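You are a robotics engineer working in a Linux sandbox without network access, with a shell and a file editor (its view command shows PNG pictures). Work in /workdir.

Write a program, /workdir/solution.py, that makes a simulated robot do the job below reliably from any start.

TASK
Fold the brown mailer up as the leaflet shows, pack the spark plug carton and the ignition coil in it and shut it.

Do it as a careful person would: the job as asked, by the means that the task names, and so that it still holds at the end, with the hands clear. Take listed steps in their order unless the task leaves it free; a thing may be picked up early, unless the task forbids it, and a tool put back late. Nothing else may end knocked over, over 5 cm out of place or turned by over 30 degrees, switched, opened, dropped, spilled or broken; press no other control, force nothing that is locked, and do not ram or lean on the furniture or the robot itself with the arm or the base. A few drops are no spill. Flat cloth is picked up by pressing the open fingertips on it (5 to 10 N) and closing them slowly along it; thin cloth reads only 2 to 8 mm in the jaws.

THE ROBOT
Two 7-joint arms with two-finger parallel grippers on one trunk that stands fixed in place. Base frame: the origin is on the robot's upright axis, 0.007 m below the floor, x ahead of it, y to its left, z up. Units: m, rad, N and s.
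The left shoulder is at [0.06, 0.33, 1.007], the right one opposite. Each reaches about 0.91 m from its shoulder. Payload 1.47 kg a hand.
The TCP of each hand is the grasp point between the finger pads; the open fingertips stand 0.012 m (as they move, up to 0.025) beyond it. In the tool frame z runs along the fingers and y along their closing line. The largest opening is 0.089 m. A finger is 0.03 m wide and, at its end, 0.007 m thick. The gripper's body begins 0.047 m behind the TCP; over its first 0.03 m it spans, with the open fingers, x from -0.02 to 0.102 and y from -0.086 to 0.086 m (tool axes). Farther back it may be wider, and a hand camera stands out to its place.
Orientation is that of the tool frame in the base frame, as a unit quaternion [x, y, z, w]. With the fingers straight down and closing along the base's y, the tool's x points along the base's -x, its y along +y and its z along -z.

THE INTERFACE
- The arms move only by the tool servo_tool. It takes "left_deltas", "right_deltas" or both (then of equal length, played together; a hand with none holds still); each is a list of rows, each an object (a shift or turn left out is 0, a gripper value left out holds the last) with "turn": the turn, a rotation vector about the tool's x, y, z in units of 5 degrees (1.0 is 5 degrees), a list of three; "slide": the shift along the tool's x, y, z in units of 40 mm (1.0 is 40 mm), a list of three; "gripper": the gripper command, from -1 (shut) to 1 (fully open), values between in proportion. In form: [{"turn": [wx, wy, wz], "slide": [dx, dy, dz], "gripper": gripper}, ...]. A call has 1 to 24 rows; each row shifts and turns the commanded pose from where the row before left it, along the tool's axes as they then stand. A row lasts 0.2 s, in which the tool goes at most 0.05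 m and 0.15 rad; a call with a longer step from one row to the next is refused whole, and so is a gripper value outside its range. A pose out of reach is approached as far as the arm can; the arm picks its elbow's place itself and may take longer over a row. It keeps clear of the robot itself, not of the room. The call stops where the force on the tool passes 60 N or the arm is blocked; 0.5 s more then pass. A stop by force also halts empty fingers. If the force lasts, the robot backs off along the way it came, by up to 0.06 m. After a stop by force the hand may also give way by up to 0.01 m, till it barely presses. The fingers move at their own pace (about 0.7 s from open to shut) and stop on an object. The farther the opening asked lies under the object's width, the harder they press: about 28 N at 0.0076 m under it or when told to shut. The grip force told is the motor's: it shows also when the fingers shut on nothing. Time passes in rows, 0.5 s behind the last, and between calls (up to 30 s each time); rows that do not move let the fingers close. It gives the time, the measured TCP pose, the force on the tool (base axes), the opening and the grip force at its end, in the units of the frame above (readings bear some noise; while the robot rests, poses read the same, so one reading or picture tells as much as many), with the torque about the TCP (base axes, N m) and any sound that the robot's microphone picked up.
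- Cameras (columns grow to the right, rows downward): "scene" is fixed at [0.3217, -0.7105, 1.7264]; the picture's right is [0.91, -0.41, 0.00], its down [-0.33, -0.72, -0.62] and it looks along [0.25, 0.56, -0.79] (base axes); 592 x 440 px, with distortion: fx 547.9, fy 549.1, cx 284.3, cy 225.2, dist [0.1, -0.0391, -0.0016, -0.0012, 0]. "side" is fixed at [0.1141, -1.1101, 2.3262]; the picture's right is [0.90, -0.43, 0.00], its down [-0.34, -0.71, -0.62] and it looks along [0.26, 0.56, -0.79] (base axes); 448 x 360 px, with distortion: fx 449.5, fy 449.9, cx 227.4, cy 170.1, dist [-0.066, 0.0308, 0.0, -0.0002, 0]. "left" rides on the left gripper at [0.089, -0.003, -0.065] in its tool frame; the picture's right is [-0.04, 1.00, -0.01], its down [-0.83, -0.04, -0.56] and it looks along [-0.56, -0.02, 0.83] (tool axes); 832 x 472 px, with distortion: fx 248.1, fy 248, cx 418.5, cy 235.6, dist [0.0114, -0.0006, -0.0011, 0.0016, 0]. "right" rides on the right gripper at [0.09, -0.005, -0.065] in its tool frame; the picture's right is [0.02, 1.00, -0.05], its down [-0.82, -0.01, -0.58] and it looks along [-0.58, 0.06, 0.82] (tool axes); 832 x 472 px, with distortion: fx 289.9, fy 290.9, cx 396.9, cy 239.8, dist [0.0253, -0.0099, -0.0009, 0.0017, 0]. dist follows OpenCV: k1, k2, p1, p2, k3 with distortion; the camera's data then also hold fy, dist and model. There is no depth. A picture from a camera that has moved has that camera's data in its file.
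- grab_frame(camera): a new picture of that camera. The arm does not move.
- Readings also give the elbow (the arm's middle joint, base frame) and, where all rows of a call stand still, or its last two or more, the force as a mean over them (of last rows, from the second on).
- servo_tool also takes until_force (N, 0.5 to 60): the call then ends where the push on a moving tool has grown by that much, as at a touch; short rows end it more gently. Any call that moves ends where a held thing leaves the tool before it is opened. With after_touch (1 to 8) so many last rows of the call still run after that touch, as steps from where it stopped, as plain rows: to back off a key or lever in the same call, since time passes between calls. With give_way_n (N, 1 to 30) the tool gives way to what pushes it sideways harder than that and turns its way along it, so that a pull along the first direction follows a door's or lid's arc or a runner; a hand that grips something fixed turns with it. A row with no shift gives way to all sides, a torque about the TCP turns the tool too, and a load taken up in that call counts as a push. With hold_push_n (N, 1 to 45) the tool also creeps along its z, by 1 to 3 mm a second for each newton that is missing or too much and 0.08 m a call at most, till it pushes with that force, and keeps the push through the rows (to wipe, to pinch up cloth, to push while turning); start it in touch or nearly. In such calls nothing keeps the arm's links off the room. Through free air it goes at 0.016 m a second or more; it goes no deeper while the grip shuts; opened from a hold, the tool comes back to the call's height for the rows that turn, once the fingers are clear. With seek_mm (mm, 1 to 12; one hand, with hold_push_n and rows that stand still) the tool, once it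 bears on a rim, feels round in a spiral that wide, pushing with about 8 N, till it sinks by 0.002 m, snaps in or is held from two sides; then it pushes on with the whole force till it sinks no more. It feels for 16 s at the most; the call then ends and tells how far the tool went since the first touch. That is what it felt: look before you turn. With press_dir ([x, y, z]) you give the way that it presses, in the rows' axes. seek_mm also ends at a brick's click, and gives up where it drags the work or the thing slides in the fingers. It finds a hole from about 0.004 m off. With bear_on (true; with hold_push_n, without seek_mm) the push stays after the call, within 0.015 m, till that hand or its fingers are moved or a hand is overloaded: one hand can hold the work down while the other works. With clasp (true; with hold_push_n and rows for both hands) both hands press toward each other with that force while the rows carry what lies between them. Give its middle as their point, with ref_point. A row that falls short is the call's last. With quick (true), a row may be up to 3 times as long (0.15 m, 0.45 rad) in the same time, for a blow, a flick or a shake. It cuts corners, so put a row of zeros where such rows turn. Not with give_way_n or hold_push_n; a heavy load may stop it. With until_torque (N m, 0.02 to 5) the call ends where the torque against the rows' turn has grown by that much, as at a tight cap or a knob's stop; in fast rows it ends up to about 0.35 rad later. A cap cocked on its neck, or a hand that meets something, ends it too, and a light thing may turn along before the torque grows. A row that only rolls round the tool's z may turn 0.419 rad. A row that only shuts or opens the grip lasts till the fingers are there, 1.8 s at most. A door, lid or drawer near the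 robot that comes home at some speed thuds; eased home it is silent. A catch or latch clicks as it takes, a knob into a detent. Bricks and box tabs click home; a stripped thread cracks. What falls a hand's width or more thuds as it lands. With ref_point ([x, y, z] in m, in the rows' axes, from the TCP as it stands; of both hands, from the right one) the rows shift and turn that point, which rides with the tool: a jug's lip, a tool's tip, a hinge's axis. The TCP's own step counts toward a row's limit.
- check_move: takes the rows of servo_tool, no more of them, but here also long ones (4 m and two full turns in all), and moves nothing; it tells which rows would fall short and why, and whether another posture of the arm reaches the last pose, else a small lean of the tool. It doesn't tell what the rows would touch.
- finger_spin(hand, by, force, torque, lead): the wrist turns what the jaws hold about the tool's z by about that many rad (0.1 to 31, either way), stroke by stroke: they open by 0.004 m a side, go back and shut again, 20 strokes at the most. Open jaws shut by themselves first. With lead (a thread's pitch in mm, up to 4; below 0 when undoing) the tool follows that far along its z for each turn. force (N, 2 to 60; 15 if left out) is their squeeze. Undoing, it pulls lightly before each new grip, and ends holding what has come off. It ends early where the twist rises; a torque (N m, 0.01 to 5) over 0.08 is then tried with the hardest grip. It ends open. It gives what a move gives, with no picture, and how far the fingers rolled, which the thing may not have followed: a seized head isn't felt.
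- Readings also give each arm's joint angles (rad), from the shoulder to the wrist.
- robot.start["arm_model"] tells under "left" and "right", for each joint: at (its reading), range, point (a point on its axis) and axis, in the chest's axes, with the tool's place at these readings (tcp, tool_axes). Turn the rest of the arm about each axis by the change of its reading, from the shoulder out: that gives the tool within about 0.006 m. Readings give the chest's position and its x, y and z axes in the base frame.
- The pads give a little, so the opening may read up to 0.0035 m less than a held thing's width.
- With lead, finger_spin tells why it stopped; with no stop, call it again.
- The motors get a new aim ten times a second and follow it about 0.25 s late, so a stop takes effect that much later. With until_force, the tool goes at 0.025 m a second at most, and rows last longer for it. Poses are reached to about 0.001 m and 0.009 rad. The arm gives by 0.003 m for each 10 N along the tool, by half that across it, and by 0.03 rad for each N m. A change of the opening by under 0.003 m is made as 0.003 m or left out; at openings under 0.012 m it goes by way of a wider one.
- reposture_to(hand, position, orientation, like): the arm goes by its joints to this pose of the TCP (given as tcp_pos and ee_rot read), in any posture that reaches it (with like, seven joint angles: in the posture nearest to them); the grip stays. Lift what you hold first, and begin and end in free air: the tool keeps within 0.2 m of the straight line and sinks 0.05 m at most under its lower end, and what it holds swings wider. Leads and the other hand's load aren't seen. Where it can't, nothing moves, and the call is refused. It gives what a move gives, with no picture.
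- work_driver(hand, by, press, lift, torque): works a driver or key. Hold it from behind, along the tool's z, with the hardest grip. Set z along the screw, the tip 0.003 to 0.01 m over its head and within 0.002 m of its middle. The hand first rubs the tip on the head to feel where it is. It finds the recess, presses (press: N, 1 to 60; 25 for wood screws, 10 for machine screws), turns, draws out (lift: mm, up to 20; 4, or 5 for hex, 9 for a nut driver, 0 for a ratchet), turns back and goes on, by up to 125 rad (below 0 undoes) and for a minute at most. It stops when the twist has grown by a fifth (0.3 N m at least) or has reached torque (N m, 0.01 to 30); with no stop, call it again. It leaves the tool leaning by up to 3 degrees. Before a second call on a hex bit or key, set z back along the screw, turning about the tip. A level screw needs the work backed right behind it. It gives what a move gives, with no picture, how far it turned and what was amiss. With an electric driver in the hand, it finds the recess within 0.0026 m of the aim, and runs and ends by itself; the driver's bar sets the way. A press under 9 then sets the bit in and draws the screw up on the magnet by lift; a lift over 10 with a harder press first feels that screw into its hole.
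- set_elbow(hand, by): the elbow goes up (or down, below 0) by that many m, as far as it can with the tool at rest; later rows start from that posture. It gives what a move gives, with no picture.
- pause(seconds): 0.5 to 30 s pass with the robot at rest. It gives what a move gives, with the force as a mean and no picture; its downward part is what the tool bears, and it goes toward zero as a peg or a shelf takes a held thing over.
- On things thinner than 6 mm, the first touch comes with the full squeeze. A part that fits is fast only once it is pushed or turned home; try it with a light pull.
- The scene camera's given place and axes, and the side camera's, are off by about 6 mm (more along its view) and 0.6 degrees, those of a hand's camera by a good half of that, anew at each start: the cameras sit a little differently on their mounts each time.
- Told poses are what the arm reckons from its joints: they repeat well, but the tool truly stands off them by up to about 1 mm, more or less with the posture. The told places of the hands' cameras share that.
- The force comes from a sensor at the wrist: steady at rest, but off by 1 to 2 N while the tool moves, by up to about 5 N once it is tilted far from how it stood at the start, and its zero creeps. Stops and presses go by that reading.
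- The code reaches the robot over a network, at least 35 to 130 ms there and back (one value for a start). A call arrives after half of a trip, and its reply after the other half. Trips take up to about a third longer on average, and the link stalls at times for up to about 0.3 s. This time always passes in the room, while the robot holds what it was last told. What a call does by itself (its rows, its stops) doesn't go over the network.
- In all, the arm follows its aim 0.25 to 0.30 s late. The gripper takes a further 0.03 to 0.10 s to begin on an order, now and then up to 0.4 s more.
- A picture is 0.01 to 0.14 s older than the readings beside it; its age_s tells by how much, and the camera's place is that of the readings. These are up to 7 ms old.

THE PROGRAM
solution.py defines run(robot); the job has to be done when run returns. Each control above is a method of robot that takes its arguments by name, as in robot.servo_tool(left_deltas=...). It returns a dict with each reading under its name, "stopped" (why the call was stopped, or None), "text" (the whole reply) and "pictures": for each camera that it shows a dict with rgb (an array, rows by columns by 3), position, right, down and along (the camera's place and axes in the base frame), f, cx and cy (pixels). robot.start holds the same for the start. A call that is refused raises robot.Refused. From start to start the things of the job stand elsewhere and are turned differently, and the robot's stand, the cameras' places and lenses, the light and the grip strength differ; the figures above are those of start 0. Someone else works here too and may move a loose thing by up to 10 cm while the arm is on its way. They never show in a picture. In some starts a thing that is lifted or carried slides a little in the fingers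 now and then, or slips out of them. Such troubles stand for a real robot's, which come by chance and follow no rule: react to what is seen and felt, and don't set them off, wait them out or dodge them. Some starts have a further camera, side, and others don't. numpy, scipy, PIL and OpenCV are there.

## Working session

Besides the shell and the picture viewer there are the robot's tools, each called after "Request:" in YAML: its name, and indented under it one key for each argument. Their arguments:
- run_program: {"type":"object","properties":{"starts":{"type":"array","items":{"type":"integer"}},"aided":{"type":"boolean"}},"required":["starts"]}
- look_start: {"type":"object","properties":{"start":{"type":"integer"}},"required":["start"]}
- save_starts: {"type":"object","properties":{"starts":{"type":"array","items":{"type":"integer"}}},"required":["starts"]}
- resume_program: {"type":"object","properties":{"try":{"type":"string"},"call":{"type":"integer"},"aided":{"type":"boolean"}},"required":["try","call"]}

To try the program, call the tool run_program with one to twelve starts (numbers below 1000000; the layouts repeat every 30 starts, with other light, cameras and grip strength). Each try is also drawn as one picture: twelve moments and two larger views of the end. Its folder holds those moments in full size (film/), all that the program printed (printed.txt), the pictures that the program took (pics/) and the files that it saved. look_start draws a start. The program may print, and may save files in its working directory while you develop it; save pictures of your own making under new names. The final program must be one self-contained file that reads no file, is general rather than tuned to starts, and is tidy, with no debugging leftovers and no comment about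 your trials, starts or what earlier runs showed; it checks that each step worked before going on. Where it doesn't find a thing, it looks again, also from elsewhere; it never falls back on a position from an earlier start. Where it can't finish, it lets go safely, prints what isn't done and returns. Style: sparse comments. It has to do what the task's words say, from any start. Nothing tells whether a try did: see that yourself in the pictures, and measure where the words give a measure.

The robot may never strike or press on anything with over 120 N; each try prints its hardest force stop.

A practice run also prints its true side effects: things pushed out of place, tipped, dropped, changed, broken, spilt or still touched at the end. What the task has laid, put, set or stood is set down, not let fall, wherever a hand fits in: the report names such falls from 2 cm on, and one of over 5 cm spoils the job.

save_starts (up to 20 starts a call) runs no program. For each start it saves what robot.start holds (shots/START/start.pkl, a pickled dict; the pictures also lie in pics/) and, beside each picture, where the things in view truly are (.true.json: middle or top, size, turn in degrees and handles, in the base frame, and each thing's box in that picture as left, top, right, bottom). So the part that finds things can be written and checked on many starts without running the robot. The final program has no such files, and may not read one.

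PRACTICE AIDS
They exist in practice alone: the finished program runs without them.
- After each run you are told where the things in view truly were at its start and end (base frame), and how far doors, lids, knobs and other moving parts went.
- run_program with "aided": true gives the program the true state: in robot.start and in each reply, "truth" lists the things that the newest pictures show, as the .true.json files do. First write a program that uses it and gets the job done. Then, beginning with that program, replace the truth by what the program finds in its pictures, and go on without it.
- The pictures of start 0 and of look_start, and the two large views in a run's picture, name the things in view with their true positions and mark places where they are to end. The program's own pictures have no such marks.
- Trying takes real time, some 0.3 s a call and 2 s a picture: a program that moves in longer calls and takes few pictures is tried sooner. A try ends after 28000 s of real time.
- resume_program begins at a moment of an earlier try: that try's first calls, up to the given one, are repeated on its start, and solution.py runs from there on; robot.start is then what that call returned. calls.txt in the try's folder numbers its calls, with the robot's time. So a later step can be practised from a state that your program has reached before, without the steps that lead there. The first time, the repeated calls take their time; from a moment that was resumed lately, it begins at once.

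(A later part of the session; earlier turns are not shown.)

View /workdir/pics/sc12.png

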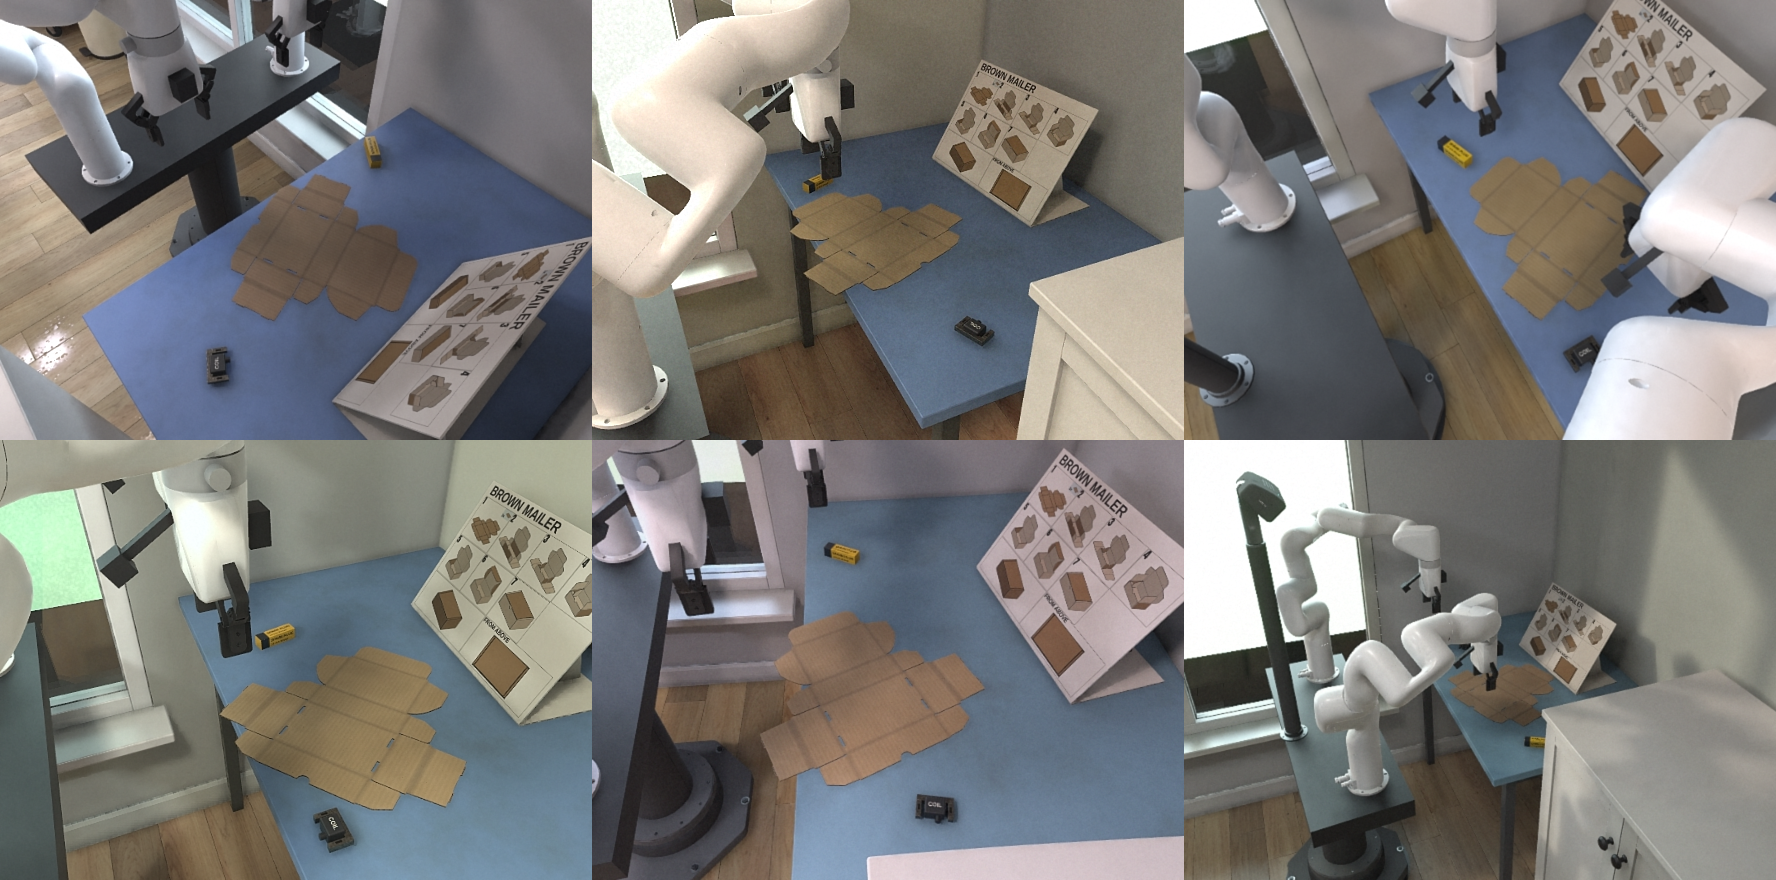

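View /workdir/pics/sc18.png

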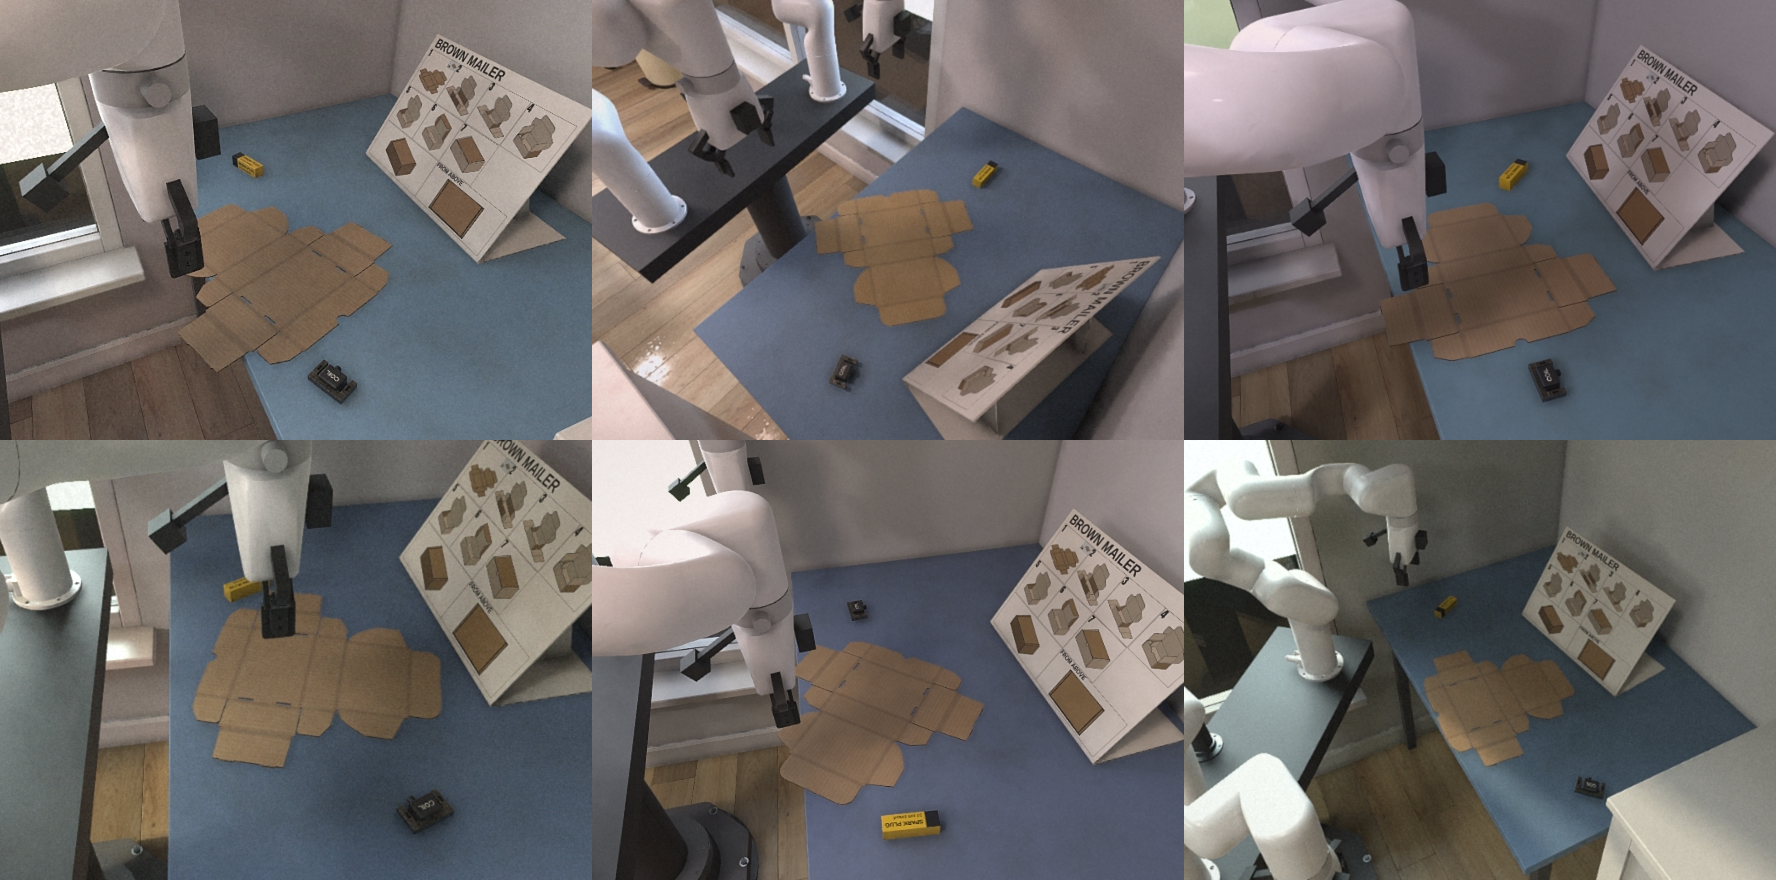

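```bash
cd /workdir; cat > geo.py <<'E'
import json,glob,numpy as np,collections
A=collections.defaultdict(list)
for s in range(30):
    T={}
    for f in glob.glob(f'shots/{s}/pics/*.true.json'):
        for t in json.load(open(f))['things']: T[t['name']]=t
    m=T['brown mailer']; a=np.radians(m['yaw']); R=np.array([[np.cos(a),-np.sin(a),0],[np.sin(a),np.cos(a),0],[0,0,1]]); c=np.array(m['centre'])
    for n,t in T.items():
        if 'moves' in t:
            h=t.get('handles',[[np.nan]*3])[0]
            A[n].append(np.r_[R.T@(t['centre']-c)*1000,R.T@(t['pivot']-c)*1000,R.T@t['axis'],R.T@(h-c)*1000,t['now'],t['shut_open']])
np.set_printoptions(precision=1,suppress=True,linewidth=200)
for n,v in sorted(A.items()):
    print(n[13:].ljust(18),len(v),np.mean(v,0), np.std(v,0)[:5])
E
python3 geo.py
cat > solution.py <<'E'
import numpy as np, cv2, pickle
from scipy.spatial.transform import Rotation as Rot
def frame(z,x):
    z=np.array(z,float);z/=np.linalg.norm(z);x=np.array(x,float);x-=z*(x@z);x/=np.linalg.norm(x)
    return np.c_[x,np.cross(z,x),z]
def run(robot):
    st=robot.start
    def go(h,p,R,g=None):
        nonlocal st
        p0=np.array(st[h+'_tcp_pos']);R0=Rot.from_quat(st[h+'_ee_rot']).as_matrix()
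        rv=Rot.from_matrix(R0.T@R).as_rotvec()
        n=int(max(np.linalg.norm(p-p0)/.04,np.linalg.norm(rv)/.13))+1
        rows=[];Rc=R0
        for i in range(n):
            r={'slide':list(Rc.T@(p-p0)/n/.04),'turn':list(np.degrees(rv)/n/5)}
            if g is not None:r['gripper']=g
            rows.append(r);Rc=Rc@Rot.from_rotvec(rv/n).as_matrix()
        for i in range(0,n,24):
            st=robot.servo_tool(**{h+'_deltas':rows[i:i+24]})
        print(st['text']); print(st.keys(), list(st['pictures']))
    go('left',np.array([.66,.08,1.05]),frame([.1,0,-1],[-1,-.35,0]))
    r=robot.grab_frame(camera='left');print(r.keys(),r['text'],r.get('truth'))
    go('left',np.array([.78,.08,1.03]),frame([.5,.18,-1],[-1,-.35,0]))
    robot.grab_frame(camera='left')
    go('left',np.array([.66,-.06,.98]),frame([-.4,-.14,-1],[-1,-.35,0]))
    robot.grab_frame(camera='left')
    go('left',np.array([.60,-.085,.85]),frame([-.2,-.07,-1],[-1,-.35,0]))
    robot.grab_frame(camera='left')
    go('left',np.array([.5,.1,.95]),frame([0,0,-1],[0,1,0]))
    go('right',np.array([.5,-.1,.90]),frame([0,0,-1],[0,-1,0]))
    robot.grab_frame(camera='left')
    go('right',np.array([.5,-.1,.90]),frame([0,0,-1],[0,-1,0]),-1)
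    robot.pause(seconds=1)
    robot.grab_frame(camera='left')
    go('right',np.array([.5,-.1,.90]),frame([0,0,-1],[-1,0,0]),-1)
    robot.grab_frame(camera='left')
    robot.grab_frame(camera='scene')
E
```

```text
back wall          26 [ 0.1 83.5  0.   0.1 56.2  0.   1.  -0.   0.   nan  nan  nan  0.  90.   0. ] [0.5 0.4 0.  0.5 0.3]
front wall         27 [  0.1 -83.1   0.    0.1 -56.3   0.   -1.    0.    0.    nan   nan   nan   0.   90.    0. ] [0.5 0.3 0.  0.5 0.4]
left back ear      23 [-111.4   81.9    0.   -86.7   84.     0.    -0.     1.     0.  -131.    78.     0.     0.    90.     0. ] [0.6 0.7 0.  0.6 0.5]
left front ear     28 [-111.1  -82.2    0.   -86.5  -84.1    0.     0.     1.     0.  -130.8  -78.2    0.     0.    90.     0. ] [0.5 0.7 0.  0.6 0.5]
left inner wall    26 [-176.7   -0.2    0.  -149.8   -0.3    0.    -0.     1.     0.  -195.7   -0.3    0.     0.    90.     0. ] [0.3 0.9 0.  0.4 0.8]
left lid wing      17 [-100.2  166.9    0.   -80.1  164.2    0.    -0.     1.     0.  -118.1  178.9    0.     0.    90.     0. ] [0.8 0.5 0.  0.9 0.4]
left outer wall    30 [-117.    -0.2    0.   -89.5   -0.1    0.     0.     1.     0.     nan    nan    nan    0.    90.     0. ] [0.4 0.7 0.  0.3 0.6]
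left wall top      27 [-147.1   -0.1    0.  -144.    -0.1    0.    -0.     1.     0.     nan    nan    nan    0.    90.     0. ] [0.4 0.9 0.  0.4 0.7]
lid                18 [ -0.1 165.8   0.    0.1 110.6   0.    1.    0.    0.    nan   nan   nan   0.   90.    0. ] [0.8 0.4 0.  0.7 0.3]
right back ear     20 [111.4  82.1   0.   86.9  84.1   0.   -0.   -1.    0.  130.9  78.2   0.    0.   90.    0. ] [0.7 0.9 0.  0.7 0.8]
right front ear    22 [111.4 -82.    0.   86.9 -84.    0.   -0.   -1.    0.  130.9 -78.1   0.    0.   90.    0. ] [0.5 0.8 0.  0.6 0.6]
right inner wall   15 [176.8  -0.1   0.  150.    0.1   0.   -0.   -1.    0.  195.7  -0.1   0.    0.   90.    0. ] [0.4 1.3 0.  0.4 1. ]
right lid wing     17 [ 99.8 167.4   0.   79.7 164.6   0.   -0.   -1.    0.  117.7 179.4   0.    0.   90.    0. ] [0.8 0.7 0.  1.1 0.6]
right outer wall   22 [117.2   0.1   0.   89.6   0.1   0.   -0.   -1.    0.    nan   nan   nan   0.   90.    0. ] [0.3 0.8 0.  0.4 0.7]
right wall top     18 [147.2   0.1   0.  144.1   0.    0.   -0.   -1.    0.    nan   nan   nan   0.   90.    0. ] [0.3 1.  0.  0.5 0.9]
tuck flap          13 [ -0.3 244.3   0.   -0.2 220.3   0.    1.    0.    0.   -0.3 260.5   0.    0.   90.    0. ] [1.1 0.3 0.  1.2 0.3]
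```

Request:
run_program:
  starts: [0]
  aided: true

```text
start 0: the program ran to its end; ended at 23 s after 17 calls; force stops 0; side effects: none; picture: runs/003_start0/film.png
truly, at the start (base frame, m): brown mailer middle [0.604, -0.085, 0.748], turned -70.0 degrees; spark plug carton middle [0.578, 0.23, 0.761], turned 85.0 degrees; brown mailer inside top [0.608, -0.084, 0.749], turned -70.0 degrees; ignition coil middle [0.575, -0.403, 0.757], turned -80.0 degrees; brown mailer left inner wall middle [0.543, 0.08, 0.748], turned to 0.0 degrees (shut 90.0, open 0.0); brown mailer left wall top middle [0.553, 0.053, 0.748], turned to 0.0 degrees (shut 90.0, open 0.0); brown mailer left front ear middle [0.488, -0.009, 0.748], turned to -0.0 degrees (shut 90.0, open 0.0); brown mailer left outer wall middle [0.563, 0.024, 0.748], turned to -0.0 degrees (shut 90.0, open 0.0); brown mailer left back ear middle [0.642, 0.047, 0.748], turned to 0.0 degrees (shut 90.0, open 0.0); brown mailer front wall middle [0.526, -0.114, 0.748], turned to 0.0 degrees (shut 90.0, open 0.0); brown mailer left lid wing middle [0.726, 0.066, 0.748], turned to 0.0 degrees (shut 90.0, open 0.0); brown mailer back wall middle [0.682, -0.056, 0.748], turned to -0.0 degrees (shut 90.0, open 0.0)
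truly, at the end (base frame, m): brown mailer middle [0.604, -0.085, 0.748], turned -70.0 degrees; spark plug carton middle [0.578, 0.23, 0.761], turned 85.0 degrees; brown mailer inside top [0.608, -0.084, 0.749], turned -70.0 degrees; ignition coil middle [0.575, -0.403, 0.757], turned -80.0 degrees; brown mailer front wall middle [0.526, -0.114, 0.748], turned to 0.0 degrees (shut 90.0, open 0.0); brown mailer left front ear middle [0.488, -0.009, 0.748], turned to -0.0 degrees (shut 90.0, open 0.0); brown mailer left wall top middle [0.553, 0.053, 0.748], turned to 0.0 degrees (shut 90.0, open 0.0); brown mailer left outer wall middle [0.563, 0.024, 0.748], turned to -0.0 degrees (shut 90.0, open 0.0); brown mailer left inner wall middle [0.543, 0.08, 0.748], turned to 0.0 degrees (shut 90.0, open 0.0); brown mailer right front ear middle [0.565, -0.218, 0.748], turned to -0.0 degrees (shut 90.0, open 0.0); brown mailer left back ear middle [0.642, 0.047, 0.748], turned to 0.0 degrees (shut 90.0, open 0.0); brown mailer right outer wall middle [0.644, -0.195, 0.748], turned to -0.0 degrees (shut 90.0, open 0.0); brown mailer back wall middle [0.682, -0.056, 0.748], turned to -0.0 degrees (shut 90.0, open 0.0); brown mailer right wall top middle [0.655, -0.223, 0.748], turned to 0.0 degrees (shut 90.0, open 0.0); brown mailer left lid wing middle [0.726, 0.066, 0.748], turned to 0.0 degrees (shut 90.0, open 0.0); brown mailer right inner wall middle [0.665, -0.251, 0.748], turned to 0.0 degrees (shut 90.0, open 0.0)
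truly, parts that move: brown mailer left inner wall turns from 90 (shut) to 0 (open) degrees: 0 at the start, 0 to 0 on the way, 0 at the end; brown mailer left wall top turns from 90 (shut) to 0 (open) degrees: 0 at the start, 0 to 0 on the way, 0 at the end; brown mailer left front ear turns from 90 (shut) to 0 (open) degrees: -0 at the start, -0 to -0 on the way, -0 at the end; brown mailer left outer wall turns from 90 (shut) to 0 (open) degrees: -0 at the start, -0 to -0 on the way, -0 at the end; brown mailer left back ear turns from 90 (shut) to 0 (open) degrees: 0 at the start, 0 to 0 on the way, 0 at the end; brown mailer front wall turns from 90 (shut) to 0 (open) degrees: 0 at the start, 0 to 0 on the way, 0 at the end; brown mailer left lid wing turns from 90 (shut) to 0 (open) degrees: 0 at the start, 0 to 0 on the way, 0 at the end; brown mailer back wall turns from 90 (shut) to 0 (open) degrees: -0 at the start, -0 to -0 on the way, -0 at the end
clock: 17.8
left_tcp_pos: [0.5239, 0.04, 0.9249]
left_ee_rot: [0.525, 0.851, 0.001, -0.026]
left_wrist_force: [-0.1, 0.1, 0.3]
left_wrist_torque: [-0.01, -0.02, 0.0]
left_width: 0.0888
left_grip_force: 0.0
left_joint angles: [-0.454, 1.093, 1.595, 1.644, -1.063, 1.602, -3.054]
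left_elbow: [0.316, 0.397, 1.143]
right_tcp_pos: [0.5002, -0.1003, 0.9005]
right_ee_rot: [-0.705, 0.71, -0.002, 0.001]
right_wrist_force: [0.0, 0.1, 0.0]
right_wrist_torque: [-0.02, 0.01, 0.0]
right_width: 0.0
right_grip_force: 23.5
right_joint angles: [0.026, 0.176, 0.476, 2.047, -0.106, 0.935, 2.136]
right_elbow: [0.157, -0.303, 1.287]
right joints allow a turn about the tool's z of: [0.873, -5.76]
chest position: [-0.0002, -0.0, 1.0071]
chest axes: [[1.0, 0.0, 0.0], [0.0, 1.0, 0.0], [0.0, 0.0, 1.0]]
stops so far: 1
dict_keys(['stopped', 'text', 'clock', 'left_tcp_pos', 'left_ee_rot', 'left_wrist_force', 'left_wrist_torque', 'left_width', 'left_grip_force', 'left_joint angles', 'left_elbow', 'right_tcp_pos', 'right_ee_rot', 'right_wrist_force', 'right_wrist_torque', 'right_width', 'right_grip_force', 'right_joint angles', 'right_elbow', "right joints allow a turn about the tool's z of", 'chest position', 'chest axes', 'stops so far', 'truth', 'pictures']) []
clock: 22.9
left_tcp_pos: [0.5238, 0.0401, 0.9249]
left_ee_rot: [0.525, 0.851, 0.001, -0.027]
left_wrist_force: [-0.2, 0.0, 0.3]
left_wrist_torque: [0.0, -0.03, 0.0]
left_width: 0.0888
left_grip_force: 0.0
left_joint angles: [-0.454, 1.093, 1.595, 1.644, -1.061, 1.602, -3.054]
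left_elbow: [0.316, 0.397, 1.143]
right_tcp_pos: [0.4998, -0.1, 0.9007]
right_ee_rot: [-0.001, 1.0, -0.001, 0.0]
right_wrist_force: [-0.1, 0.0, 0.2]
right_wrist_torque: [0.0, -0.02, 0.0]
right_width: 0.0
right_grip_force: 22.6
right_joint angles: [1.721, 0.742, -1.477, 1.99, 0.803, 1.206, 3.061]
right_elbow: [0.082, -0.1231, 1.22]
right joints allow a turn about the tool's z of: [0.175, -6.283]
chest position: [-0.0002, -0.0, 1.0071]
chest axes: [[1.0, 0.0, 0.0], [0.0, 1.0, 0.0], [0.0, 0.0, 1.0]]
stops so far: 1
dict_keys(['stopped', 'text', 'clock', 'left_tcp_pos', 'left_ee_rot', 'left_wrist_force', 'left_wrist_torque', 'left_width', 'left_grip_force', 'left_joint angles', 'left_elbow', 'right_tcp_pos', 'right_ee_rot', 'right_wrist_force', 'right_wrist_torque', 'right_width', 'right_grip_force', 'right_joint angles', 'right_elbow', "right joints allow a turn about the tool's z of", 'chest position', 'chest axes', 'stops so far', 'truth', 'pictures']) []
```

```bash
cd /workdir; ls -R runs/003_start0 | head -60; cat runs/003_start0/calls.txt | cut -c1-300; grep -n -i "stop\|short" runs/003_start0/printed.txt | grep -v dict_keys | cut -c1-400 | head
```

```text
runs/003_start0:
calls.txt
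film
film.png
pics
printed.txt
solution.py

runs/003_start0/film:
00_0s.png
01_6s.png
02_6s.png
03_13s.png
04_13s.png
05_18s.png
06_18s.png
07_23s.png
08_23s.png
09_23s.png
10_23s.png
11_23s.png

runs/003_start0/pics:
000_left.json
000_left.png
000_right.json
000_right.png
000_scene.json
000_scene.png
000_side.json
000_side.png
002_left.json
002_left.png
004_left.json
004_left.png
007_left.json
007_left.png
009_left.json
009_left.png
013_left.json
013_left.png
017_left.json
017_left.png
020_left.json
020_left.png
021_scene.json
021_scene.png
1 1.9 s servo_tool
2 1.9 s grab_frame
3 4.2 s servo_tool
4 4.3 s grab_frame
5 6.0 s servo_tool
6 6.1 s grab_frame
7 8.6 s servo_tool
8 8.7 s grab_frame
9 12.6 s servo_tool
10 16.3 s servo_tool
11 16.4 s grab_frame
12 17.8 s servo_tool
13 19.4 s pause
14 19.5 s grab_frame
15 22.9 s servo_tool
16 23.0 s grab_frame
17 23.1 s grab_frame
53:left hand out of reach, approached as far as the arm can: row 1 (row 1: the arm is stretched; short by 0.014 m and 0.07 rad)
96:left hand out of reach, approached as far as the arm can: row 13 (row 13: joint 7 at its end (1 is at the shoulder); short by 0.011 m and 0.105 rad)
109:stops so far: 1
110:stopped in row 13 (left hand): the arm was blocked (upper arm on something outside); the commanded pose is now the measured one
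132:stops so far: 1
154:stops so far: 1
176:stops so far: 1
```

```bash
cd /workdir; cat > mont.py <<'E'
import sys,cv2,numpy as np
# mont.py out cols scale files...
out,cols,sc=sys.argv[1],int(sys.argv[2]),float(sys.argv[3])
ims=[cv2.imread(f) for f in sys.argv[4:]]
ims=[cv2.resize(i,None,fx=sc,fy=sc,interpolation=cv2.INTER_CUBIC if sc>1 else cv2.INTER_AREA) for i in ims]
H=max(i.shape[0] for i in ims);W=max(i.shape[1] for i in ims)
rows=(len(ims)+cols-1)//cols
o=np.zeros((rows*H,cols*W,3),np.uint8)
for k,(i,f) in enumerate(zip(ims,sys.argv[4:])):
    cv2.putText(i,f.split('/')[-1][:-4],(3,13),0,.45,(0,255,0),1)
    o[k//cols*H:k//cols*H+i.shape[0],k%cols*W:k%cols*W+i.shape[1]]=i
cv2.imwrite(out,o)
E
cd runs/003_start0/pics; python3 ../../../mont.py /workdir/pics/a.png 1 2 004_left.png;  python3 ../../../mont.py /workdir/pics/b.png 2 1 007_left.png 009_left.png 013_left.png 017_left.png 020_left.png 021_scene.png
```

```text
(no output)
```

View /workdir/pics/a.png

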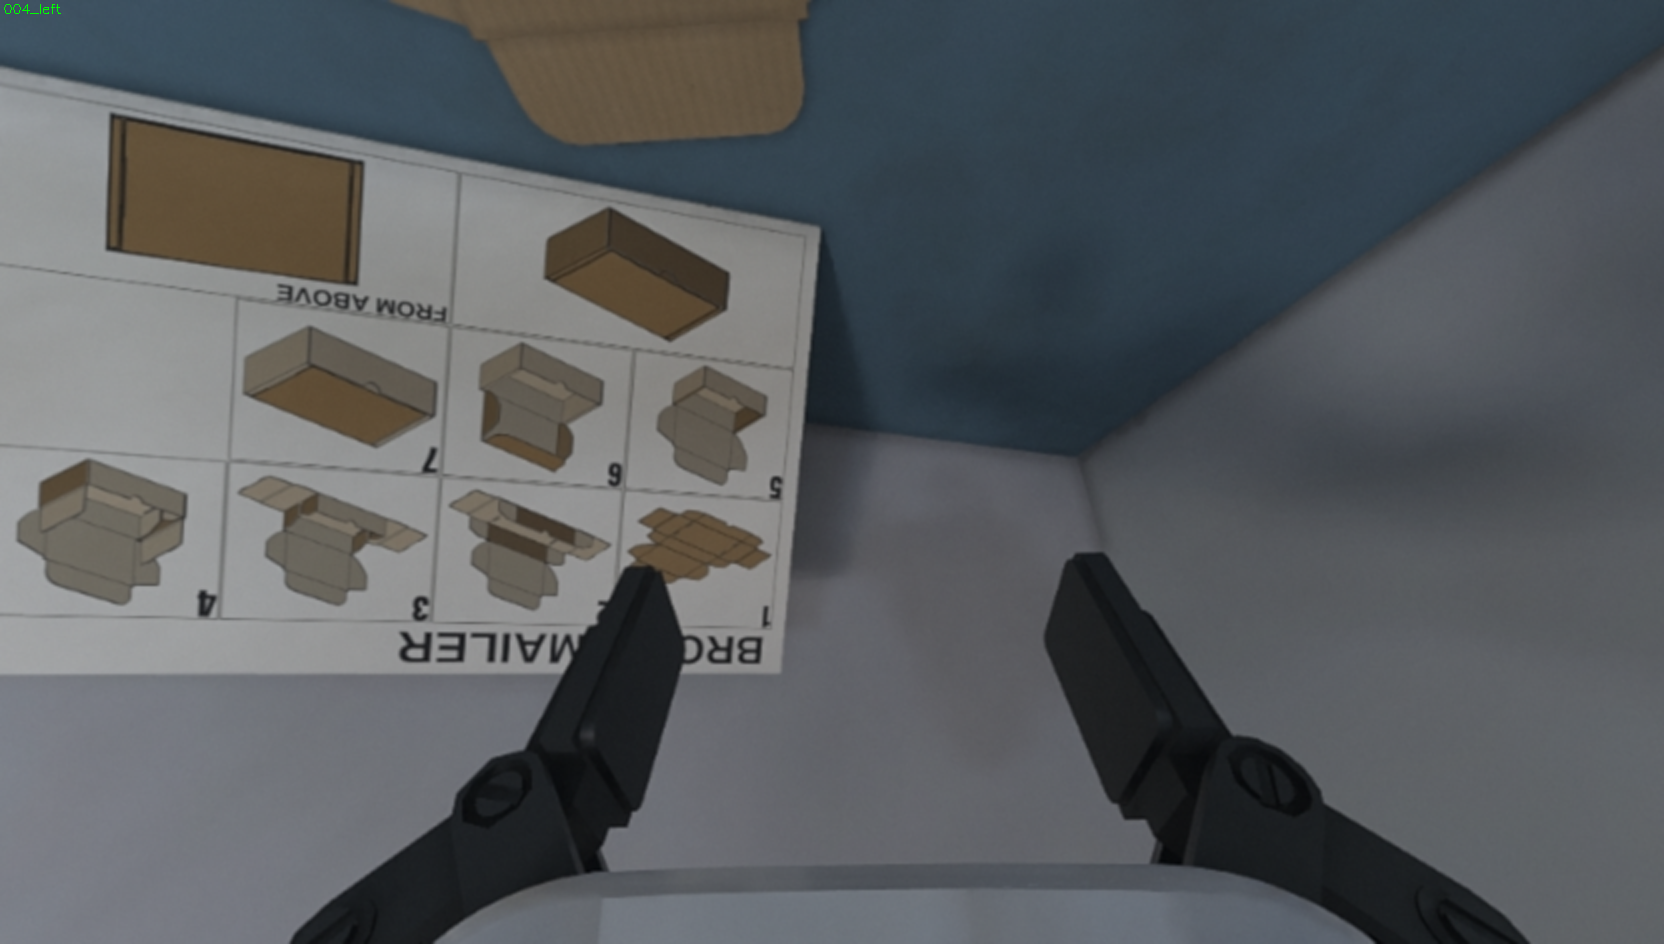

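View /workdir/pics/b.png

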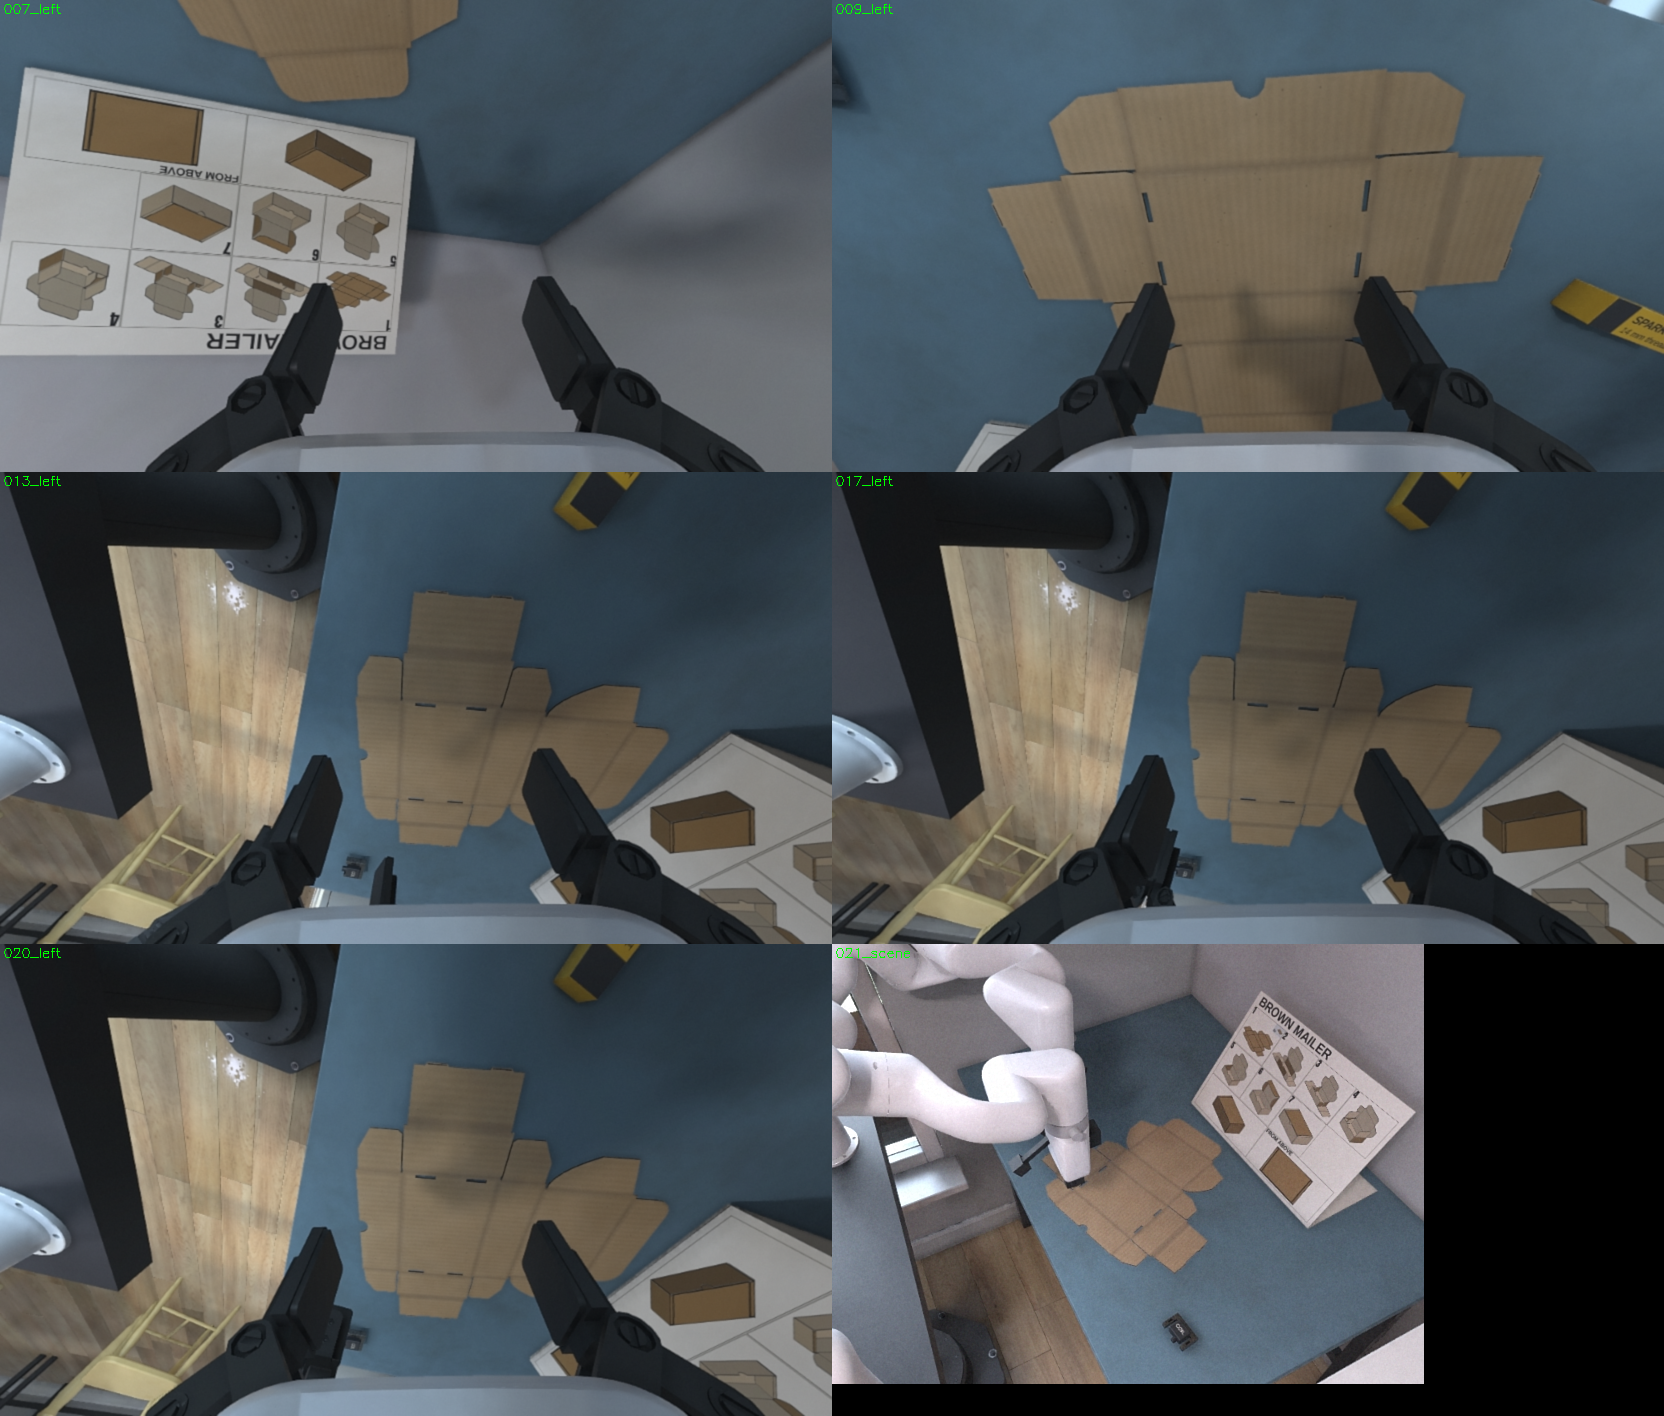

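```bash
cd /workdir; cat > cam.py <<'E'
import json,cv2,numpy as np
def load(f):
    c=json.load(open(f[:-4]+'.json')); c['rgb']=cv2.imread(f)[...,::-1].copy()
    for k in ('position','right','down','along','dist'): c[k]=np.array(c[k],float)
    return c
def proj(c,P):
    P=np.asarray(P,float);d=P-c['position']
    z=d@c['along'];z=np.where(z>1e-3,z,np.nan);x=d@c['right']/z;y=d@c['down']/z
    k1,k2,p1,p2,k3=c['dist'];r=x*x+y*y;r=np.where(r<5,r,np.nan);s=1+k1*r+k2*r*r+k3*r**3
    return np.stack([c['f']*(x*s+2*p1*x*y+p2*(r+2*x*x))+c['cx'],c['fy']*(y*s+p1*(r+2*y*y)+2*p2*x*y)+c['cy']],-1)
def ray(c,uv):
    K=np.array([[c['f'],0,c['cx']],[0,c['fy'],c['cy']],[0,0,1]])
    p=cv2.undistortPoints(np.array(uv,float).reshape(-1,1,2),K,c['dist']).reshape(-1,2)
    return p[:,:1]*c['right']+p[:,1:]*c['down']+c['along']
def onz(c,uv,z):
    r=ray(c,uv);return c['position']+r*((z-c['position'][2])/r[:,2])[:,None]
def ortho(c,o,ex,ey,xr,yr,res):
    X,Y=np.meshgrid(np.arange(xr[0],xr[1],res),np.arange(yr[1],yr[0],-res))
    uv=np.nan_to_num(proj(c,np.array(o)+X[...,None]*np.array(ex)+Y[...,None]*np.array(ey)),nan=-9).astype(np.float32)
    return cv2.remap(c['rgb'],uv[...,0],uv[...,1],cv2.INTER_CUBIC)
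E
python3 - <<'E'
from cam import *
im=cv2.imread('runs/003_start0/pics/004_left.png')
src=np.float32([[781,672],[-40,674],[-20,262],[793,369]])/2
M=cv2.getPerspectiveTransform(src,np.float32([[0,0],[1600,0],[1600,850],[0,850]]))
cv2.imwrite('pics/a.png',np.clip(cv2.warpPerspective(im,M,(1600,870),flags=cv2.INTER_LANCZOS4)*1.6,0,255))
c=load('runs/003_start0/pics/009_left.png');a=np.radians(-69.7)
ex=[np.cos(a),np.sin(a),0];ey=[-np.sin(a),np.cos(a),0]
o=[ortho(load('runs/003_start0/pics/%s_left.png'%n),[.604,-.085,.749],ex,ey,(-.225,.225),(-.13,.29),.0005) for n in ('009','013')]
cv2.imwrite('pics/b.png',np.clip(np.hstack(o)[...,::-1]*1.5,0,255))
c=load('runs/003_start0/pics/000_scene.png')
print(onz(c,[[126,125],[360,51]],.747))
c=load('runs/003_start0/pics/000_right.png')
print(onz(c,[[446,208],[429,433]],.747))
E
```

```text
[[0.3979389  0.45683872 0.747     ]
 [1.11186392 0.48835158 0.747     ]]
[[ 0.41897604 -0.55280685  0.747     ]
 [ 1.14472515 -0.51615548  0.747     ]][ WARN:0@0.119] global loadsave.cpp:1063 imwrite_ Unsupported depth image for selected encoder is fallbacked to CV_8U.
```

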